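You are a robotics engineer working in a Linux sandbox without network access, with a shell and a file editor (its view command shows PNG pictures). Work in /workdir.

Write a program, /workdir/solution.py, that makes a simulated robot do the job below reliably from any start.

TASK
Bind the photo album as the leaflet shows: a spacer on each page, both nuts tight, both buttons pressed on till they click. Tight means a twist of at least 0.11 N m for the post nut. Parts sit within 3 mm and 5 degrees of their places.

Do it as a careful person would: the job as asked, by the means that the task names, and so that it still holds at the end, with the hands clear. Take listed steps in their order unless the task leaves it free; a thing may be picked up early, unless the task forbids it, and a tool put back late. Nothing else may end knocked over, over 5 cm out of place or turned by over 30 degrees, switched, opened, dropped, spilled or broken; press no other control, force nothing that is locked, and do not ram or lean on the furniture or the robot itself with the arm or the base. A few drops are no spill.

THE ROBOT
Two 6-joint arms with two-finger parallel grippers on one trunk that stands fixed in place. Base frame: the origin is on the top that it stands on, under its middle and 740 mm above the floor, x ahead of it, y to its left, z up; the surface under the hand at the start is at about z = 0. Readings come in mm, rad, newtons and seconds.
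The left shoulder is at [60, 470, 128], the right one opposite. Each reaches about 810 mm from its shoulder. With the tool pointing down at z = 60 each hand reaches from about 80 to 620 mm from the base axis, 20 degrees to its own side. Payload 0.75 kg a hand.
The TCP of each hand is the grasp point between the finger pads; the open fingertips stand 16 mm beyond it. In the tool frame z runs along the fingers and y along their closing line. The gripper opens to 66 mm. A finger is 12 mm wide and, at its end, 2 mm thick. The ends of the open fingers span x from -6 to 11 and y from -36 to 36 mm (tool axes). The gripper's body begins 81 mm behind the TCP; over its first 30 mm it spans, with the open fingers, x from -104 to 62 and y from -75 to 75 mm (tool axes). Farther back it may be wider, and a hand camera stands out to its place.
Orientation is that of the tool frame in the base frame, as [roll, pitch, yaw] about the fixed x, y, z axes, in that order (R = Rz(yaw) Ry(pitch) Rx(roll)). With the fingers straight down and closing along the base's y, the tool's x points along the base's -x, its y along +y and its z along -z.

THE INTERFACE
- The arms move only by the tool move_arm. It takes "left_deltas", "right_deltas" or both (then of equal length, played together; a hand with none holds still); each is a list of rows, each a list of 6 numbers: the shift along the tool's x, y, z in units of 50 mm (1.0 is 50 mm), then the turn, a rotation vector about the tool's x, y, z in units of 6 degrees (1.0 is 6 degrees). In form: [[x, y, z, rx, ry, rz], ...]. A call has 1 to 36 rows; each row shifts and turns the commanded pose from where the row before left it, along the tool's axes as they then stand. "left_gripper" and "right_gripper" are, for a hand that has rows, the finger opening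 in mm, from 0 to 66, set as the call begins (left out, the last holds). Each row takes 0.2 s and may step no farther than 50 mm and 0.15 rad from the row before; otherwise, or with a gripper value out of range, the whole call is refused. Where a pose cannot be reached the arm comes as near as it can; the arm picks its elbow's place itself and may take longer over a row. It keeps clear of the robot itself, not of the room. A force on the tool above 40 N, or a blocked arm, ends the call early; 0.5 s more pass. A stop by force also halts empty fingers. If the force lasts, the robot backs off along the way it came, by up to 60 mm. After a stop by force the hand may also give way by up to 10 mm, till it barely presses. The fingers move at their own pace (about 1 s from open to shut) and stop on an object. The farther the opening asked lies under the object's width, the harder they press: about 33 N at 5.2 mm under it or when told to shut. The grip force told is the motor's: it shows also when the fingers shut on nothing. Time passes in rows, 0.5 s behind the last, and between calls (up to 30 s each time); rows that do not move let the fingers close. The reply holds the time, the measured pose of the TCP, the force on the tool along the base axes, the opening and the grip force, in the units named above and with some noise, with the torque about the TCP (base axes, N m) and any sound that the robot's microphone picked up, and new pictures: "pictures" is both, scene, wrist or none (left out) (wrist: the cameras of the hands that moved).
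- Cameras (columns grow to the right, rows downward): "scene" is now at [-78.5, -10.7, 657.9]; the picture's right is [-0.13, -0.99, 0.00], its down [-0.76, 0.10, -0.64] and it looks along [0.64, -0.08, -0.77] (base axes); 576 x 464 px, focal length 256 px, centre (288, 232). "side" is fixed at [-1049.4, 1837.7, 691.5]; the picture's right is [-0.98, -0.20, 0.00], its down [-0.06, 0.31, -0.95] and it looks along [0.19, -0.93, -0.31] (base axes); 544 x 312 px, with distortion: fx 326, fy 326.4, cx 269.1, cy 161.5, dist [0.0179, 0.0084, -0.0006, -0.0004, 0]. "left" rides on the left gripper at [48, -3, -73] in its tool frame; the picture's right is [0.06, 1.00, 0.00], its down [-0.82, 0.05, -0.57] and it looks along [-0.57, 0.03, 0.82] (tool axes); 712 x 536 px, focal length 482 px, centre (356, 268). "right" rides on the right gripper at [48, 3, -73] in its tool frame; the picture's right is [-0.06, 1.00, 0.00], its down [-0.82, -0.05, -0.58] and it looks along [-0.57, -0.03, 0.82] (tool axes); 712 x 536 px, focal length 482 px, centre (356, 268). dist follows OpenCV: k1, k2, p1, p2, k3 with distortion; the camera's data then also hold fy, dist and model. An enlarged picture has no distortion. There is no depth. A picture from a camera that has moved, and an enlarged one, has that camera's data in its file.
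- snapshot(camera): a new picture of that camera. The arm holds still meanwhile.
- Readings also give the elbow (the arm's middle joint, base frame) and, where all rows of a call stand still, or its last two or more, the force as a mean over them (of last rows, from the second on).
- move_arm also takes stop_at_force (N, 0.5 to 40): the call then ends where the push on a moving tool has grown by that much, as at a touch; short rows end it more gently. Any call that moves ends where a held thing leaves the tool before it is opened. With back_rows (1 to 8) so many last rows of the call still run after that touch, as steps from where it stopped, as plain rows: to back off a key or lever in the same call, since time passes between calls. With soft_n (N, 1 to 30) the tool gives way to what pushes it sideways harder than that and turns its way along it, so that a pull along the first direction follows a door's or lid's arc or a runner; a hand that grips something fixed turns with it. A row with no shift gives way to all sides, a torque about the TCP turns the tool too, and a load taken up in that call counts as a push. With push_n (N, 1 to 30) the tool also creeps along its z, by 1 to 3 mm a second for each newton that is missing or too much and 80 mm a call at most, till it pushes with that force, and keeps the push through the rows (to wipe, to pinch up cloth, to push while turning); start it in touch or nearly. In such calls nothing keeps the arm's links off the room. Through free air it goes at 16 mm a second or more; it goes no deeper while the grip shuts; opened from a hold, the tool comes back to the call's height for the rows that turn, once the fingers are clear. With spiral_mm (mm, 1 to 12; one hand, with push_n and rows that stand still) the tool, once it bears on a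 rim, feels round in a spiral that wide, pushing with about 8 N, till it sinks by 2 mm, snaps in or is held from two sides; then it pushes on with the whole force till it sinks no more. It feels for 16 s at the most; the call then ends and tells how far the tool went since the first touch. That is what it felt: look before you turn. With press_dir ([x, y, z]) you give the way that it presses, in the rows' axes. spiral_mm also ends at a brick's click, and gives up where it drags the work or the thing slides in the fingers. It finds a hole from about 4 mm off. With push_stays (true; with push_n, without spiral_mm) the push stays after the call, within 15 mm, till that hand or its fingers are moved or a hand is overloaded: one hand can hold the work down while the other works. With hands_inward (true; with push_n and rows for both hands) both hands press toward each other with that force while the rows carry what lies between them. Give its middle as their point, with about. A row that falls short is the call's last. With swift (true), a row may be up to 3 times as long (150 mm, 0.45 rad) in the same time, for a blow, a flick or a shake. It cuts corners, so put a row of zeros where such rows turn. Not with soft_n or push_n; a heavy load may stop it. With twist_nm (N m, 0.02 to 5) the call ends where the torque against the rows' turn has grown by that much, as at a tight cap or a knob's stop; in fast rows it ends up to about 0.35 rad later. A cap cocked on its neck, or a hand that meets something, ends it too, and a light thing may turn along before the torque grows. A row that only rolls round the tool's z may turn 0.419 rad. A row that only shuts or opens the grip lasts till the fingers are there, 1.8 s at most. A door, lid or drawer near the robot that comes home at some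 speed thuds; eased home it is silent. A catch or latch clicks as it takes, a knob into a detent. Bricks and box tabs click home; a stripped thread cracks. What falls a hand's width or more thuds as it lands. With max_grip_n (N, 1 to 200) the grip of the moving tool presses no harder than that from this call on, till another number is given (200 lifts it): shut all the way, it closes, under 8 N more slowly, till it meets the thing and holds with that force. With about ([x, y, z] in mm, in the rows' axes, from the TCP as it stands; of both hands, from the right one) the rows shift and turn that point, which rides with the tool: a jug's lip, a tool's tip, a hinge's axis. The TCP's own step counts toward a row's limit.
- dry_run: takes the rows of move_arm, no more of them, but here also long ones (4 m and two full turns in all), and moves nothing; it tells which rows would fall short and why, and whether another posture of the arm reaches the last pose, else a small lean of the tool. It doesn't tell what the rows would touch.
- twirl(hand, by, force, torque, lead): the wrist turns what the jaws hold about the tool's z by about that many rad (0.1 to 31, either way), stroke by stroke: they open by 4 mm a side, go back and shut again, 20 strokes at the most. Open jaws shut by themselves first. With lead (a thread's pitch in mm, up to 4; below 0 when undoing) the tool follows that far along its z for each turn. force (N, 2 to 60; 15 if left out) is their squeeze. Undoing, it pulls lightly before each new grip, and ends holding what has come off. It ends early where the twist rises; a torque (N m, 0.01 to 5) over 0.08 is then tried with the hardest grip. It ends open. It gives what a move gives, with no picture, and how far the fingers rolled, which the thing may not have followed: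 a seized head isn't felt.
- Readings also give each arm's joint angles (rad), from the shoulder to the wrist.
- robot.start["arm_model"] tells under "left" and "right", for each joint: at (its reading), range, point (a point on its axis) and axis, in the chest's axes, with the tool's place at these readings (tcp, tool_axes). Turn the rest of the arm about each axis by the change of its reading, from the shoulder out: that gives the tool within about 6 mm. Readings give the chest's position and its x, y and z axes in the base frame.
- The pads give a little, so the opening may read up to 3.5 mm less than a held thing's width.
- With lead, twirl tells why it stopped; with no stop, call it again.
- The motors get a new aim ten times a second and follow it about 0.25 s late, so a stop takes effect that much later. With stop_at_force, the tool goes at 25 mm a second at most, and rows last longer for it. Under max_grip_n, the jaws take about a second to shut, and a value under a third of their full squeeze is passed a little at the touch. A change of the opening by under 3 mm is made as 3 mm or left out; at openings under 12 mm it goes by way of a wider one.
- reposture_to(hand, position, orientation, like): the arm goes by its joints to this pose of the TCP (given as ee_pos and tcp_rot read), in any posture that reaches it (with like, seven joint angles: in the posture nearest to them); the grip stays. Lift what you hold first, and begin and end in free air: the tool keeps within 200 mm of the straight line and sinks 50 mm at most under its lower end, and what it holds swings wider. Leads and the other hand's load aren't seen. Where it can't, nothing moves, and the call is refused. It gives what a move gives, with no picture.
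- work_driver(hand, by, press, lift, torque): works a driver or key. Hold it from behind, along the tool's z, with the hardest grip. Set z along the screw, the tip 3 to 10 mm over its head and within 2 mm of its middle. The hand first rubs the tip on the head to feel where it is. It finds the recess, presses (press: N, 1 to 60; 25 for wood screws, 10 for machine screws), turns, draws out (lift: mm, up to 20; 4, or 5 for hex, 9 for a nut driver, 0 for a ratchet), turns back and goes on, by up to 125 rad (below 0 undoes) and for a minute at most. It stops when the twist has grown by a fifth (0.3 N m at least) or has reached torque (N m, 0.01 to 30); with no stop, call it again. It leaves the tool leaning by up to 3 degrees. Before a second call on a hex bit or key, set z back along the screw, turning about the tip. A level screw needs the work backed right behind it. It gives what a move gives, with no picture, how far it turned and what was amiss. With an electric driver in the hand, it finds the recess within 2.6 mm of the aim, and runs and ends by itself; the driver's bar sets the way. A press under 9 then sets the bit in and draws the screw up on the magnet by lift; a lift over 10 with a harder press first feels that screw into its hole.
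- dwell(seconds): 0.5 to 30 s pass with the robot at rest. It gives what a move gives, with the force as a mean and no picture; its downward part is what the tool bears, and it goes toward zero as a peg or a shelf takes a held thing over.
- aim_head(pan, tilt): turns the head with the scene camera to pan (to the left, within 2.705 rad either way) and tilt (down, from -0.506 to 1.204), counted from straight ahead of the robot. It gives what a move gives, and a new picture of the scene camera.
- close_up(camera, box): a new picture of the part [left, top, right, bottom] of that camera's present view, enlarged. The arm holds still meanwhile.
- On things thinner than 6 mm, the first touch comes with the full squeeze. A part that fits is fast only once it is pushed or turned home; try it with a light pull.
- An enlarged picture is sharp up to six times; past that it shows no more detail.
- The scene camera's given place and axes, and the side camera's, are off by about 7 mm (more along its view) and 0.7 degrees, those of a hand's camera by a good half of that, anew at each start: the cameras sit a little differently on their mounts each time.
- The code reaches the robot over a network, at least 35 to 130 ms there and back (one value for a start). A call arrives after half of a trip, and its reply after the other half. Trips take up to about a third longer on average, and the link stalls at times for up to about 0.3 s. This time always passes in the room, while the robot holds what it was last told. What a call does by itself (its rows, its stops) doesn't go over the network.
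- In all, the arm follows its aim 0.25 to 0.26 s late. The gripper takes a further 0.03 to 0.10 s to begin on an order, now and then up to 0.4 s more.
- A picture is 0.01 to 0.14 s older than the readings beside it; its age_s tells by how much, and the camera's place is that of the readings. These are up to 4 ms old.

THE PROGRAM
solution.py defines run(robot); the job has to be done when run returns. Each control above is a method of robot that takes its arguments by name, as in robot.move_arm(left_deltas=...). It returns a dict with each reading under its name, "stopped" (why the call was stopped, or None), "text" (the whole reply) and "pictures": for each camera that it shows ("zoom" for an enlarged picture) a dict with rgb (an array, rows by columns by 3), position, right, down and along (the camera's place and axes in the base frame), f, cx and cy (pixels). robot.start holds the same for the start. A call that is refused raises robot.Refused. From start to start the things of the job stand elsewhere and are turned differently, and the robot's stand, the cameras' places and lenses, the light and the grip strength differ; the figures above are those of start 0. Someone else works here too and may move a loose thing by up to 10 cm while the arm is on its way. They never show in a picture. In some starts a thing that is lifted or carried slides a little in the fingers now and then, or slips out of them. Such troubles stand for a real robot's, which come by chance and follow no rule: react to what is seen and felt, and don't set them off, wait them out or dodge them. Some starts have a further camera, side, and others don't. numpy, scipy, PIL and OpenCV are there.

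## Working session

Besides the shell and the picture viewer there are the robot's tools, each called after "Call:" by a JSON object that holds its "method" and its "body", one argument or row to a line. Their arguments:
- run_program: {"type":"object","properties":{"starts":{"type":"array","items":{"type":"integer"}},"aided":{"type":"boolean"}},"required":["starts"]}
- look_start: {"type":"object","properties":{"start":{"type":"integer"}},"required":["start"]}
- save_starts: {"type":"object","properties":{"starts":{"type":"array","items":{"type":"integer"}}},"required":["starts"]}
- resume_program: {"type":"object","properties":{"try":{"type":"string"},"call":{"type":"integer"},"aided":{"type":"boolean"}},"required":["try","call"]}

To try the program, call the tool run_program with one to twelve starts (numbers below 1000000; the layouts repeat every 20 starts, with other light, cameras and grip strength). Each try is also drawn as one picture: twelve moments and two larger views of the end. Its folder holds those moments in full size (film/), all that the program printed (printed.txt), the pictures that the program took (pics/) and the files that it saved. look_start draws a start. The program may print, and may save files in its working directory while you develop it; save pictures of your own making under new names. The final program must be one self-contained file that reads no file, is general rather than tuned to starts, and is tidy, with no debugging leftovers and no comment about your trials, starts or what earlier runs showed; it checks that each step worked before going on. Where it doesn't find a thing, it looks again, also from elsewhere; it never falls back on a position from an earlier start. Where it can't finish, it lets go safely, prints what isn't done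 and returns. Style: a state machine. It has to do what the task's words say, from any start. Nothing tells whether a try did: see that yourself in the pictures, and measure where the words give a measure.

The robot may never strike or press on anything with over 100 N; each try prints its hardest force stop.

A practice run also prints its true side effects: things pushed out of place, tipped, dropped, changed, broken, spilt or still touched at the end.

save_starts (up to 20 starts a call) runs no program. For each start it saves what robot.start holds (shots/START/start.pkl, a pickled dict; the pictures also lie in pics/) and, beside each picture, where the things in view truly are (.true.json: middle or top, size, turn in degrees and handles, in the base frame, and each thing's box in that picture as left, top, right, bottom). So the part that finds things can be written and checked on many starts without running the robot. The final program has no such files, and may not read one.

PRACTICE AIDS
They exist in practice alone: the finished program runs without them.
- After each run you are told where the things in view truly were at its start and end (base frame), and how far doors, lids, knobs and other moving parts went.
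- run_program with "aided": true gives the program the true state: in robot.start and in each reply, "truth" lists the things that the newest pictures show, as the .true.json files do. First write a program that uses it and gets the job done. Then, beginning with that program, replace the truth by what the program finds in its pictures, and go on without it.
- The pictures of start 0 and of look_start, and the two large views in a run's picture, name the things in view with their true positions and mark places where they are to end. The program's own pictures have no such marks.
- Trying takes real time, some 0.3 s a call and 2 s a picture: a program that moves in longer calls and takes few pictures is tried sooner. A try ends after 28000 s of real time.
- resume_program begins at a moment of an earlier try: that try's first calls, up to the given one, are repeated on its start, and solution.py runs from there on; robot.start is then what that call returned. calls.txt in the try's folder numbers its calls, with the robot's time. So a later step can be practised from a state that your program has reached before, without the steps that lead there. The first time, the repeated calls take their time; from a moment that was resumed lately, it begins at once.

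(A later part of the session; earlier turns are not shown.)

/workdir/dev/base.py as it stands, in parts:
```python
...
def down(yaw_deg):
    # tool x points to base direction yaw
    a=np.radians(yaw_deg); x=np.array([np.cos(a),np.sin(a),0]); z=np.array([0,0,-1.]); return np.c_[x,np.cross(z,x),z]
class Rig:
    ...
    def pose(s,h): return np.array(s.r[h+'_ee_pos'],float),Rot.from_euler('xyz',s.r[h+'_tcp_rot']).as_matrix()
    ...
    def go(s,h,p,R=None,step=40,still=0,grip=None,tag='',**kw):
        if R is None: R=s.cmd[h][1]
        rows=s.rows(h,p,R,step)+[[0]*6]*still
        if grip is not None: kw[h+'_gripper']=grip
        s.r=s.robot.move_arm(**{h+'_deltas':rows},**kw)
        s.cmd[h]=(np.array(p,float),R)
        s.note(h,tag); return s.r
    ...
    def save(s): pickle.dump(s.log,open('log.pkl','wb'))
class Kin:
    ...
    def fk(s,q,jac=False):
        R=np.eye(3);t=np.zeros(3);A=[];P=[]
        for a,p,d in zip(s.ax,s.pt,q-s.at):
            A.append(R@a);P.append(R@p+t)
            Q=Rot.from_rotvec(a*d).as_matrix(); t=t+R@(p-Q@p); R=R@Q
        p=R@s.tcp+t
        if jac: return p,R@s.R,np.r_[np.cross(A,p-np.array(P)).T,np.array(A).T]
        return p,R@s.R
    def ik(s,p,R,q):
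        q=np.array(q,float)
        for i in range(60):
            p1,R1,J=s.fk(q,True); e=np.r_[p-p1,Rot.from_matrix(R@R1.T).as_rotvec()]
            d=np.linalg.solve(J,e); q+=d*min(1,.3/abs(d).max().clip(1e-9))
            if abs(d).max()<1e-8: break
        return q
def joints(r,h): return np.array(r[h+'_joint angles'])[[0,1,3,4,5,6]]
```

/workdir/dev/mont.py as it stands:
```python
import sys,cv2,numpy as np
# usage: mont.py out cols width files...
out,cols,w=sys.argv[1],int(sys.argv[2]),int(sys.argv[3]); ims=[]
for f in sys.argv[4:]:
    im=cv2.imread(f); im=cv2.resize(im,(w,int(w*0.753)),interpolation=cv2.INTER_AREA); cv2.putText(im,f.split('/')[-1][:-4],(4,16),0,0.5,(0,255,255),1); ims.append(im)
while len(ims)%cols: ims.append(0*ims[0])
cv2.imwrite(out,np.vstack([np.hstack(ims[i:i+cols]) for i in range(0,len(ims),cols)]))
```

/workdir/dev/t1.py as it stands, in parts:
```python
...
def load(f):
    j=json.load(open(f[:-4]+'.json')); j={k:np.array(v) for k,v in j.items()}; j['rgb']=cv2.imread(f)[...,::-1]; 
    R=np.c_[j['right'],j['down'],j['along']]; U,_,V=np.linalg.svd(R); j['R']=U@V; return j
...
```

```bash
cd /workdir; cat > dev/t3.py <<'E'
import sys; sys.path.insert(0,'dev')
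from base import *
np.set_printoptions(precision=1,suppress=True,linewidth=250)
for run,s in (('005_start0',0),('005_start3',3)):
    st=pickle.load(open(f'shots/{s}/start.pkl','rb')); K=Kin(st,'right')
    L=[l for l in pickle.load(open(f'runs/{run}/log.pkl','rb')) if 'q' in l]
    E=[];T=[];D=[]
    for l in L:
        r=l['r'];q=joints(r,'right'); p,R,J=K.fk(q,True); J[:3]/=1000
        T.append(J.T@np.r_[r['right_wrist_force'],r['right_wrist_torque']]); E.append(l['q']-l['qm']); D.append(np.r_[p-r['right_ee_pos'],1e3*(l['qm']-q)])
    E=np.array(E);T=np.array(T);D=np.array(D)
    print('fk-pos, qm-q',D.mean(0),D.std(0))
    for j in range(6):
        A=np.c_[E[:,j],np.ones(len(E))]; x=np.linalg.lstsq(A,T[:,j],rcond=None)[0]; print(j,'kp',x[0].round(1),'off',x[1].round(3),'res',(T[:,j]-A@x).std().round(3),'range',np.percentile(T[:,j],[3,97]).round(2).tolist(),'e range',np.percentile(E[:,j],[3,97])*1e3)
    if s==0:
        for j in range(6):
            print(j,'e  ',np.round(E[:40,j]*1e3).astype(int)); print(j,'tau',np.round(-T[:40,j]*100).astype(int))
E
python3 dev/t3.py
cat > dev/e4.py <<'E'
def run(robot):
    g=Rig(robot)
    g.go('left',[250,350,200],down(180))
    h='right'; K=Kin(robot.start,h)
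    g.go(h,[375,-200,150],down(270))
    P=np.array([375,-80,105.])
    g.go(h,P,down(270),tag='tray',still=2)
    q0=K.ik(P,down(270),joints(g.r,h))
    def gq(q,tag,**kw):
        p,R=K.fk(q); g.go(h,p,R,tag=tag,**kw); g.log[-1]['q']=q.copy(); g.log[-1]['qm']=K.ik(*g.pose(h),q)
    for i in range(8): gq(q0,'zero')
    for i in range(16): gq(q0+np.array([0,1e-5*(i%2*2-1),0,0,0,0]),'tiny')
    for i in range(16): gq(q0+np.array([0,3e-4*(i%2*2-1),0,0,0,0]),'small')
    for i in range(16): gq(q0+np.array([0,3e-3*(i%2*2-1),0,0,0,0]),'med')
    for i in range(16): gq(q0+np.array([0,3e-2*(i%2*2-1),0,0,0,0]),'big')
    for i in range(16): gq(q0+np.array([0,3e-2*(i%2*2-1),0,0,0,0]),'bigslow',step=4)
    for i in range(16): gq(q0+np.array([0,3e-2*(i%2*2-1),0,0,0,0]),'bigstop',stop_at_force=30)
    g.save()
E
cat dev/base.py dev/e4.py > solution.py
```

```text
fk-pos, qm-q [-0.1  0.3 -0.  -0.3 -0.6  0.9 -0.3 -0.3 -0. ] [0.3 0.3 0.4 0.7 1.  1.3 0.9 1.1 1. ]
0 kp -31.4 off -0.076 res 0.26 range [-0.56, 0.53] e range [-7.4  4.4]
1 kp 14.6 off 0.274 res 0.522 range [-0.76, 1.12] e range [-21.7   5.5]
2 kp -236.5 off 0.883 res 1.328 range [-2.67, 2.77] e range [-6.1 12.6]
3 kp -22.7 off 0.146 res 0.138 range [-0.26, 0.26] e range [ 1.6 12. ]
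4 kp -203.3 off -0.895 res 0.937 range [-2.07, 1.91] e range [-10.8   2.6]
5 kp -10.7 off -0.026 res 0.046 range [-0.1, 0.11] e range [-10.1   6.8]
0 e   [ 0  4  3  5  3 -2 -6 -7 -7 -4 -7 -8 -6 -6 -7 -3  1  3  5  6  4  4  3  3  2  2  1  2  1  0  1  1  1  1  0  1  1  1  1  1]
0 tau [  0  42  54  25  48   4   1  -9 -32 -11  11 -37  14 -30  -1   4   6 -53 -53  10  31  12  56   3  12  51 -18  32  24 -30   9  20 -20  35   6  -3  22  -8  18  33]
1 e   [ 5  2  0 -1  0 -1 -1  0  0 -1  1  0 -1 -1 -1 -1 -2 -1 -1 -2 -2 -2 -2 -3 -2 -3 -2 -3 -2 -2 -2 -2 -2 -2 -3 -3 -2 -2 -2 -3]
1 tau [-50 -52 -61 -19  90  15  17 -24  10  55  80  35  61  -5 -22 -34  -8  70  53  49 -68  29  21 -49  62 105 -15 -65 -38 -73 -15  30 -29  29  17 -15  74 -88 -21 -74]
2 e   [-8  0  3  4  3  4  4  1  1  3  1  2  1  3  3  3  4  3  2  4  3  4  3  4  2  3  0  0  0  1  2  2  2  1  2  2  1  1  1  2]
2 tau [-223 -287 -157 -175  153  -43   -5  -30  -75   20   98   -2   77 -112 -122 -104 -120  153   76   81 -227  -24   28  -71  178  197   89 -223 -132 -178  -52  -49  -52   82    7  -27  104 -186  -38 -147]
3 e   [ 7  6  7  7  7  9  9  9  9  5  9  9  9  8  8  8  8  8  8  8  8 12 12  8 13  6  6  5 10  2  5  8  0  5  4  7 10  5  8 12]
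3 tau [  0  20  23  15  12  -1  -5   0 -14  -2   5 -21  -5  -9   1   5   6 -23 -23  15  16  15  34  11  14  18 -15   3   1 -20  -4   3 -19  18   1   7  17  -5  13  15]
4 e   [  2  -7  -9  -9   6  -5  -4  -3  -7  -5  -3  -3  -2  -9  -9 -10  -9   2   3   0  -7  -7  -4  -5   0   0   2  -9  -8  -9  -9  -7  -7  -1  -2  -1   0  -3  -4  -4]
4 tau [-155 -202 -103 -141   76  -35  -10   -8  -61  -16   35  -20   28  -82  -84  -73  -96   85   36   42 -147  -38    6  -28  108  102   80 -145  -88 -107  -39  -60  -33   48   -4  -20   42 -103  -23  -88]
5 e   [-1 -1 -2 -3 -1 -2 -2 -3 -2 -1 -1 -3 -1 -1 -3 -3 -3 -2 -3 -1 -2 -1 -2 -1 -3 -3 -4 -3 -3 -3 -3 -2 -2 -4 -2 -3 -1 -1 -2 -2]
5 tau [  4  -1  -3   4   1   5  -5   2  -5  -5   9  -1 -11  -1  -5   2   5  -4  -3   5  -4   9   7   2   9   7  -6  -7  -5  -4  -5  -2  -9   3   4   1   1  -3   3   3]
fk-pos, qm-q [-0.  -0.2 -0.2  0.2  0.3 -1.2 -0.   0.7  0. ] [0.3 0.3 0.4 0.7 0.9 1.2 0.9 1.1 1. ]
0 kp -34.8 off -0.112 res 0.253 range [-0.62, 0.46] e range [-8.4  4.9]
1 kp 23.5 off 0.273 res 0.502 range [-0.64, 1.21] e range [-22.7   5.9]
2 kp -242.5 off 0.98 res 1.051 range [-2.85, 3.05] e range [-7.9 13.8]
3 kp -25.9 off 0.09 res 0.13 range [-0.3, 0.24] e range [-0.7 11.3]
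4 kp -146.3 off -0.593 res 1.121 range [-2.15, 1.95] e range [-11.3   1.7]
5 kp -11.1 off -0.018 res 0.045 range [-0.11, 0.11] e range [-10.3   7.5]
```

Call:
{"method": "run_program", "body": {
  "starts": [0]
}}

```text
start 0: the program ran to its end; ended at 128 s after 107 calls; force stops 0; side effects: none; picture: runs/006_start0/film.png
truly, at the start (base frame, mm): album page middle [352.0, -279.0, 19.0], turned -89.0 degrees; spacer strip middle [405.0, 392.0, 18.0], turned 0.0 degrees; album page middle [270.0, 222.0, 19.0], turned -90.0 degrees; spacer strip middle [405.0, 362.0, 18.0], turned 0.0 degrees; album page middle [450.0, 222.0, 19.0], turned -90.0 degrees; spacer strip middle [405.0, 332.0, 18.0], turned 0.0 degrees; album page middle [262.0, -280.0, 19.0], turned -89.0 degrees; spacer strip middle [398.0, -395.0, 18.0], turned 1.0 degrees; album page middle [360.0, 222.0, 19.0], turned -90.0 degrees; spacer strip middle [399.0, -437.0, 18.0], turned 1.0 degrees; front cover middle [442.0, -278.0, 21.0], turned -89.0 degrees; post nut middle [292.0, 370.0, 14.0], turned -90.0 degrees; post nut middle [163.0, 148.0, 7.0], turned -20.0 degrees; snap button middle [305.0, -477.0, 6.0], turned -11.0 degrees; snap button middle [174.0, -208.0, 6.0], turned -5.0 degrees; back cover middle [375.0, -30.0, 39.0], turned -90.0 degrees
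truly, at the end (base frame, mm): album page middle [352.0, -279.0, 19.0], turned -89.0 degrees; spacer strip middle [405.0, 392.0, 18.0], turned 0.0 degrees; album page middle [270.0, 222.0, 19.0], turned -90.0 degrees; spacer strip middle [405.0, 362.0, 18.0], turned 0.0 degrees; album page middle [450.0, 222.0, 19.0], turned -90.0 degrees; spacer strip middle [405.0, 332.0, 18.0], turned 0.0 degrees; album page middle [262.0, -280.0, 19.0], turned -89.0 degrees; spacer strip middle [398.0, -395.0, 18.0], turned 1.0 degrees; album page middle [360.0, 222.0, 19.0], turned -90.0 degrees; spacer strip middle [399.0, -437.0, 18.0], turned 1.0 degrees; front cover middle [442.0, -278.0, 21.0], turned -89.0 degrees; post nut middle [292.0, 370.0, 14.0], turned -90.0 degrees; post nut middle [163.0, 148.0, 7.0], turned -20.0 degrees; snap button middle [305.0, -477.0, 6.0], turned -11.0 degrees; snap button middle [174.0, -208.0, 6.0], turned -5.0 degrees; back cover middle [375.0, -30.0, 39.0], turned -90.0 degrees
top right t 103.1 cmd [374.42 -80.71  89.98] meas [374.5 -81.8  94.5] err [ 0.08 -1.09  4.52] [ 0.02 -0.47  0.16] F [0.1, -0.8, 2.0] T [-0.08, 0.01, 0.05] w 66.0 
bigstop right t 104.9 cmd [375.29 -79.64 120.05] meas [374.5 -82.2 107.3] err [ -0.79  -2.56 -12.75] [-1.85  0.87  0.15] F [1.1, 1.1, -4.1] T [0.08, -0.01, 0.01] w 66.0 
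bigstop right t 106.7 cmd [374.42 -80.71  89.98] meas [375.2 -80.4  94.5] err [0.78 0.31 4.52] [ 0.31 -0.76  0.22] F [0.9, 0.8, 2.5] T [-0.06, 0.1, -0.02] w 66.0 
bigstop right t 108.5 cmd [375.29 -79.64 120.05] meas [375.2 -81.2 108.6] err [ -0.09  -1.56 -11.45] [-1.63  0.64  0.21] F [2.0, 2.0, -3.4] T [-0.01, 0.1, 0.05] w 66.0 
bigstop right t 110.4 cmd [374.42 -80.71  89.98] meas [374.9 -81.1  93.4] err [ 0.48 -0.39  3.42] [-0.15 -0.36  0.21] F [-1.7, -2.3, 0.8] T [-0.09, 0.06, -0.06] w 66.0 
bigstop right t 112.2 cmd [375.29 -79.64 120.05] meas [375.2 -80.9 110.4] err [-0.09 -1.26 -9.65] [-1.45  0.7   0.16] F [2.5, 3.3, -1.5] T [0.01, 0.02, 0.0] w 66.0 
bigstop right t 114.0 cmd [374.42 -80.71  89.98] meas [374.9 -81.2  94.1] err [ 0.48 -0.49  4.12] [-0.04 -0.47  0.22] F [-1.2, -1.7, 2.0] T [-0.1, 0.03, -0.04] w 66.0 
bigstop right t 115.8 cmd [375.29 -79.64 120.05] meas [374.7 -81.4 108.9] err [ -0.59  -1.76 -11.15] [-1.74  0.99  0.21] F [0.3, 0.1, -3.4] T [-0.04, -0.04, -0.05] w 66.0 
bigstop right t 117.6 cmd [374.42 -80.71  89.98] meas [375.3 -80.9  94.5] err [ 0.88 -0.19  4.52] [-0.09 -0.47  0.22] F [-2.7, -2.3, -0.1] T [0.02, 0.02, 0.02] w 66.0 
bigstop right t 119.3 cmd [375.29 -79.64 120.05] meas [375.9 -80.7 110.9] err [ 0.61 -1.06 -9.15] [-1.45  0.47  0.21] F [4.6, 4.3, -1.3] T [0.07, -0.04, 0.08] w 66.0 
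bigstop right t 121.1 cmd [374.42 -80.71  89.98] meas [375.9 -80.   94.5] err [1.48 0.71 4.52] [ 0.25 -0.7   0.22] F [-0.9, 0.3, 2.5] T [-0.05, 0.04, -0.01] w 66.0 
bigstop right t 123.0 cmd [375.29 -79.64 120.05] meas [375.5 -81.2 110.1] err [ 0.21 -1.56 -9.95] [-1.57  0.7   0.15] F [3.0, 3.7, -2.0] T [-0.04, 0.06, 0.05] w 66.0 
bigstop right t 124.8 cmd [374.42 -80.71  89.98] meas [375.4 -80.3  95.2] err [0.98 0.41 5.22] [ 0.25 -0.64  0.22] F [-1.5, -1.4, 1.9] T [0.01, 0.05, 0.0] w 66.0 
bigstop right t 126.6 cmd [375.29 -79.64 120.05] meas [375.4 -80.2 111.1] err [ 0.11 -0.56 -8.95] [-1.22  0.47  0.21] F [5.0, 5.9, -1.1] T [0.01, -0.11, 0.04] w 66.0 
bigstop right t 128.4 cmd [374.42 -80.71  89.98] meas [375.6 -80.2  95.7] err [1.18 0.51 5.72] [ 0.37 -0.87  0.22] F [1.0, 0.0, 2.2] T [-0.12, 0.01, -0.03] w 66.0
```

```bash
cd /workdir; cat > dev/t4.py <<'E'
import sys; sys.path.insert(0,'dev')
from base import *
np.set_printoptions(precision=1,suppress=True,linewidth=250)
st=pickle.load(open(f'shots/0/start.pkl','rb')); K=Kin(st,'right')
L=[l for l in pickle.load(open(f'runs/006_start0/log.pkl','rb')) if 'q' in l]
q0=L[0]['q']
for l in L[:72]:
    r=l['r'];q=joints(r,'right'); p,R,J=K.fk(q,True); J[:3]/=1000
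    print(l['tag'].ljust(7),r['clock'],np.array(r['right_ee_pos'])-[375,-80,105],np.round((q-q0)*1e3).astype(int),np.round(-100*J.T@np.r_[r['right_wrist_force'],r['right_wrist_torque']]).astype(int))
E
python3 dev/t4.py
```

```text
zero    8.1 [-0.8 -0.3  0.4] [ 4  0 -3 -6  6 -1] [  53  -48 -155   20 -115    8]
zero    8.8 [-0.7 -0.2  0.4] [ 4  0 -3 -6  6 -1] [  38  -28 -140   17 -109    9]
zero    9.6 [-0.7 -0.2  0.4] [ 4  0 -3 -6  6 -1] [  12   15 -119    3 -114    2]
zero    10.4 [-0.7 -0.1  0.4] [ 4  2 -3 -6  6 -1] [ -53  -41 -155  -22 -116    6]
zero    11.2 [-0.6 -0.1  0.4] [ 4  2 -3 -6  6 -1] [  14  -12 -128    5 -109    6]
zero    12.0 [-0.6  0.   0.3] [ 4  2 -3 -6  6 -1] [ -16  -16 -127   -9 -106    4]
zero    12.8 [-0.5  0.   0.3] [ 4  2 -5 -6  6 -1] [   9  -54 -133    3  -89    7]
zero    13.6 [-0.5  0.1  0.3] [ 4  2 -5 -6  6 -1] [ 13  21 -81  -2 -82   2]
tiny    14.3 [-0.5  0.1  0.3] [ 4  2 -5 -6  6 -1] [   7  -21 -118    3  -93    2]
tiny    15.1 [-0.5  0.1  0.3] [ 4  2 -5 -6  6 -1] [   5  -34 -114    4  -83   10]
tiny    15.9 [-0.4  0.1  0.3] [ 4  2 -5 -6  6 -1] [-41   0 -91 -19 -82   6]
tiny    16.7 [-0.4  0.1  0.3] [ 4  2 -5 -6  6 -1] [ 25  -6 -61   7 -53   5]
tiny    17.5 [-0.4  0.2  0.2] [ 4  2 -5 -6  6 -1] [ -10  -25 -105   -1  -81   11]
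tiny    18.3 [-0.4  0.2  0.2] [ 4  2 -5 -6  6 -1] [ 20  -4 -88   7 -77   7]
tiny    19.1 [-0.3  0.2  0.2] [ 4  2 -5 -6  6 -1] [  27  -55 -103   12  -65    4]
tiny    19.8 [-0.3  0.3  0.2] [ 4  2 -5 -6  6 -1] [ -2  52 -52  -4 -73   5]
tiny    20.6 [-0.3  0.3  0.1] [ 4  4 -5 -6  6 -1] [  8  26 -52   5 -59   9]
tiny    21.4 [-0.3  0.3  0.1] [ 4  4 -5 -6  6 -1] [ 38  10 -61  12 -59   4]
tiny    22.3 [-0.3  0.3  0.1] [ 4  4 -7 -6  6 -1] [-32  -4 -56 -14 -48   6]
tiny    23.1 [-0.3  0.4  0.1] [ 4  4 -7 -6  6 -1] [  5  11 -65   3 -62   7]
tiny    23.9 [-0.2  0.4  0. ] [ 4  4 -7 -6  6  1] [-47 -21 -76 -18 -57   4]
tiny    24.7 [-0.2  0.4  0. ] [ 4  4 -7 -6  6  1] [-66  14 -72 -17 -70   9]
tiny    25.5 [-0.2  0.4  0. ] [ 4  4 -7 -6  6  1] [ -9   8 -54   1 -51   6]
tiny    26.3 [-0.2  0.4 -0.1] [ 4  4 -7 -6  6  1] [ -8 -27 -88  -6 -65   6]
small   27.1 [-0.2  0.5 -0.1] [ 4  4 -7 -6  6  1] [ 18 -23 -53   8 -36   2]
small   27.8 [-0.1  0.5 -0.1] [ 4  4 -7 -6  4  1] [ 28  70 129  15  69   7]
small   28.7 [-0.2  0.5 -0.2] [ 4  4 -7 -6  4  1] [ -2  74 111   2  52   4]
small   29.5 [-0.4  0.6 -0.4] [ 4  4 -5 -6  4  1] [ 36  48 111  14  63   2]
small   30.3 [-0.4  0.5 -0.4] [ 4  4 -5 -6  4  1] [ -8 -51 -54  -9 -16   2]
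small   31.1 [-0.4  0.5 -0.4] [ 4  4 -5 -6  4  1] [  1 -35 -25   1   4   1]
small   31.9 [-0.4  0.5 -0.4] [ 4  4 -5 -6  4  1] [ 17   7 -21   3 -15   1]
small   32.6 [-0.4  0.5 -0.4] [ 4  4 -5 -6  4  1] [-23 -24 -28  -6  -6   1]
small   33.4 [-0.4  0.4 -0.5] [ 4  4 -5 -6  4  1] [ -8  48 126  -3  79   3]
small   34.2 [-0.4  0.4 -0.5] [ 4  4 -5 -6  4  1] [-10  24  59  -2  31   3]
small   35.0 [-0.4  0.3 -0.6] [ 4  4 -5 -6  4  1] [ 20 103 162   6  81   0]
small   35.8 [-0.4  0.3 -0.6] [ 4  4 -5 -6  4  1] [ 7  8 -4  1 -4 -2]
small   36.6 [-0.4  0.3 -0.6] [ 4  4 -5 -6  4  1] [ -6   2 -72  -2 -59  -1]
small   37.4 [-0.4  0.3 -0.6] [ 4  4 -5 -6  4  1] [ -7 -37 -91  -5 -55   1]
small   38.1 [-0.3  0.2 -0.6] [ 4  4 -5 -6  4  1] [ -10  -54 -107   -5  -61    0]
small   38.9 [-0.3  0.2 -0.6] [ 4  4 -5 -6  4  1] [-37  28 -13 -18 -28  -5]
med     39.7 [-0.3  0.1 -0.5] [ 4  4 -5 -6  6  1] [ 47 -85 -68  20 -11   2]
med     40.5 [ 0.2  0.9 -0.7] [ 4  4 -5 -6  3  1] [ 25 108 121   8  43   0]
med     41.3 [-0.1  0.3 -0.5] [ 4  4 -5 -6  6  1] [ -4 -42 -36  -4  -3  -3]
med     42.1 [ 0.4  0.6 -0.5] [ 4  4 -5 -6  3  1] [-6 89 65 -3  5 -1]
med     42.9 [-0.4 -0.1 -0.7] [ 4  4 -5 -6  8  1] [ -27  -97 -154  -13  -76    0]
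med     43.6 [ 0.6  0.9 -0.7] [ 3  4 -5 -6  1  1] [ 20  74 144  10  80  -4]
med     44.4 [ 0.   0.  -0.8] [ 3  4 -5 -6  6  1] [-61 -29 -39 -27 -13   2]
med     45.2 [ 0.6  0.9 -0.8] [ 3  4 -5 -6  1  1] [ -4  71 150  -1  88   1]
med     46.0 [-0.1  0.  -1. ] [ 3  4 -5 -6  4  1] [32 26 15 13  7  3]
med     46.8 [ 0.7  0.9 -1.2] [ 3  4 -5 -6 -1  1] [ 40  96 145  15  69   2]
med     47.6 [-0.5 -0.6 -1.1] [ 3  4 -3 -6  8  1] [  14 -112 -188    5  -99    0]
med     48.4 [ 0.5  0.8 -1.1] [ 3  4 -5 -6  1  1] [-17  74 121  -9  59   0]
med     49.1 [ 0.   0.  -0.9] [ 3  4 -3 -6  4  1] [-39 -30 -39 -19 -14  -2]
med     49.9 [ 0.6  0.4 -0.9] [ 3  4 -3 -6  1  1] [59 35 44 23 11  1]
med     50.7 [-0.2 -0.3 -1.1] [ 3  4 -3 -6  6  1] [  20  -76 -139    8  -74    0]
med     51.5 [ 0.2  0.1 -1.1] [ 3  4 -5 -6  3  1] [  7 -31   7   2  15   3]
big     52.3 [0.3 0.1 5.4] [ 3 -9 -5 -6  4  1] [-22  -2 181  -8 158   2]
big     53.1 [ -0.2  -0.3 -10.9] [ 3 23 -3 -8  3  1] [  8  39 -38  -3 -50  -4]
big     53.9 [ 0.2 -0.1  4.2] [ 3 -7 -3 -8  4 -1] [-27 -98 106 -13 142  -8]
big     54.6 [ -0.9  -1.3 -11. ] [ 3 21  0 -6  4 -2] [  -6  -53 -151    0  -98   -4]
big     55.4 [-0.1 -1.8  4.8] [  3 -10   0  -9   8  -2] [-36 -44  58 -15  78   1]
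big     56.2 [ -1.2  -2.5 -12.2] [ 3 24  0 -9 10  1] [  40  -94 -257   20 -166    3]
big     57.0 [-0.4 -1.6  2.7] [ 3 -5 -1 -8 10  3] [ -12 -165  -94   -9   10    1]
big     58.0 [ -0.1  -1.6 -13.8] [ 3 30 -3 -8  8  1] [  17  -94 -281    4 -186    3]
big     58.8 [ 0.1 -0.4  3.3] [ 3 -3 -5 -8  8  3] [   3 -114  -25   -2   38    3]
big     59.5 [ -0.7  -1.7 -13.1] [ 3 30 -5 -8 11  1] [ -25  -81 -237   -7 -162   -3]
big     60.3 [ 0.  -0.5  2.9] [ 3 -2 -8 -8 13  1] [  27 -120 -104    2  -23   -3]
big     61.1 [ 0.  -0.1 -9.9] [ 3 24 -8 -6  6  1] [ -6  74 -44  -7 -78  -3]
big     61.9 [1.1 0.6 7.6] [  3 -12  -7  -6   3   1] [ 23  41 260   4 197  -5]
big     62.7 [  0.1  -0.5 -10.1] [ 3 23 -7 -6  6  1] [  0  49 -29  -6 -55  -5]
big     63.5 [-0.2 -1.1  3.8] [ 3 -3 -7 -6 15  1] [ -28 -199 -119  -10    3   -5]
big     64.3 [ -0.5  -1.5 -11.9] [ 3 28 -7 -6 11 -1] [ -35  -40 -159  -13 -115   -7]
```

```bash
cd /workdir
cat > dev/e5.py <<'E'
def run(robot):
    g=Rig(robot)
    g.go('left',[250,350,200],down(180)); g.go('right',[250,-350,200],down(180))
    def lean(R,ax,a): return R@Rot.from_euler(ax,a,degrees=True).as_matrix()
    for h,s in(('left',1),('right',-1)):
        Y=180-90*s; y0=-30+s*252
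        V=[('page',[270,y0+s*55,110],down(Y)),('page',[270,y0+s*45,70],down(Y)),('page',[360,y0+s*55,110],down(Y)),('page',[360,y0+s*45,70],down(Y)),('page',[450,y0+s*55,110],down(Y)),('page',[450,y0+s*45,70],down(Y)),
           ('page',[400,y0,150],down(180)),('page',[310,y0,150],down(180)),('page',[220,y0,150],down(180)),('page',[300,y0,130],down(180-s*45)),('page',[300,y0,130],down(180+s*45)),
           ('page',[360,y0,130],lean(down(180),'y',30)),('page',[360,y0,130],lean(down(Y),'y',25)),('page',[360,y0+40*s,130],lean(down(Y),'x',20)),
           ('spacer',[350,362 if s>0 else -420,100],down(180)),('spacer',[360,362 if s>0 else -398,60],down(180)),('spacer',[360,362 if s>0 else -398,140],lean(down(180),'y',20)),
           ('via',[360,y0,150],down(Y)),
           ('tray',[375,-30+s*90,140],down(Y)),('tray',[375,-30+s*65,105],down(Y)),('tray',[397,-30+s*65,90],down(Y)),('tray',[375,-30+s*90,120],lean(down(Y),'y',-20)),('tray',[375,-30+s*90,120],lean(down(Y),'x',15)),
           ('tray',[330,-30+s*70,130],down(180-s*45)),('tray',[310,-30+s*40,130],down(180))]
        for tag,p,R in V:
            rows=g.rows(h,p,R)
            t=robot.dry_run(**{h+'_deltas':rows})['text']
            if 'short' in t: print('skip',h,tag,p,t); continue
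            g.go(h,p,R,still=2,tag=tag,pictures='none' if tag=='via' else 'wrist')
        for w in (40,20,0,66):
            g.go(h,*g.cmd[h],grip=w,still=6,tag='fing',pictures='wrist')
        g.go(h,[250,s*350,200],down(180))
    g.save()
E
cat dev/base.py dev/e5.py > solution.py
```

```text
(no output)
```

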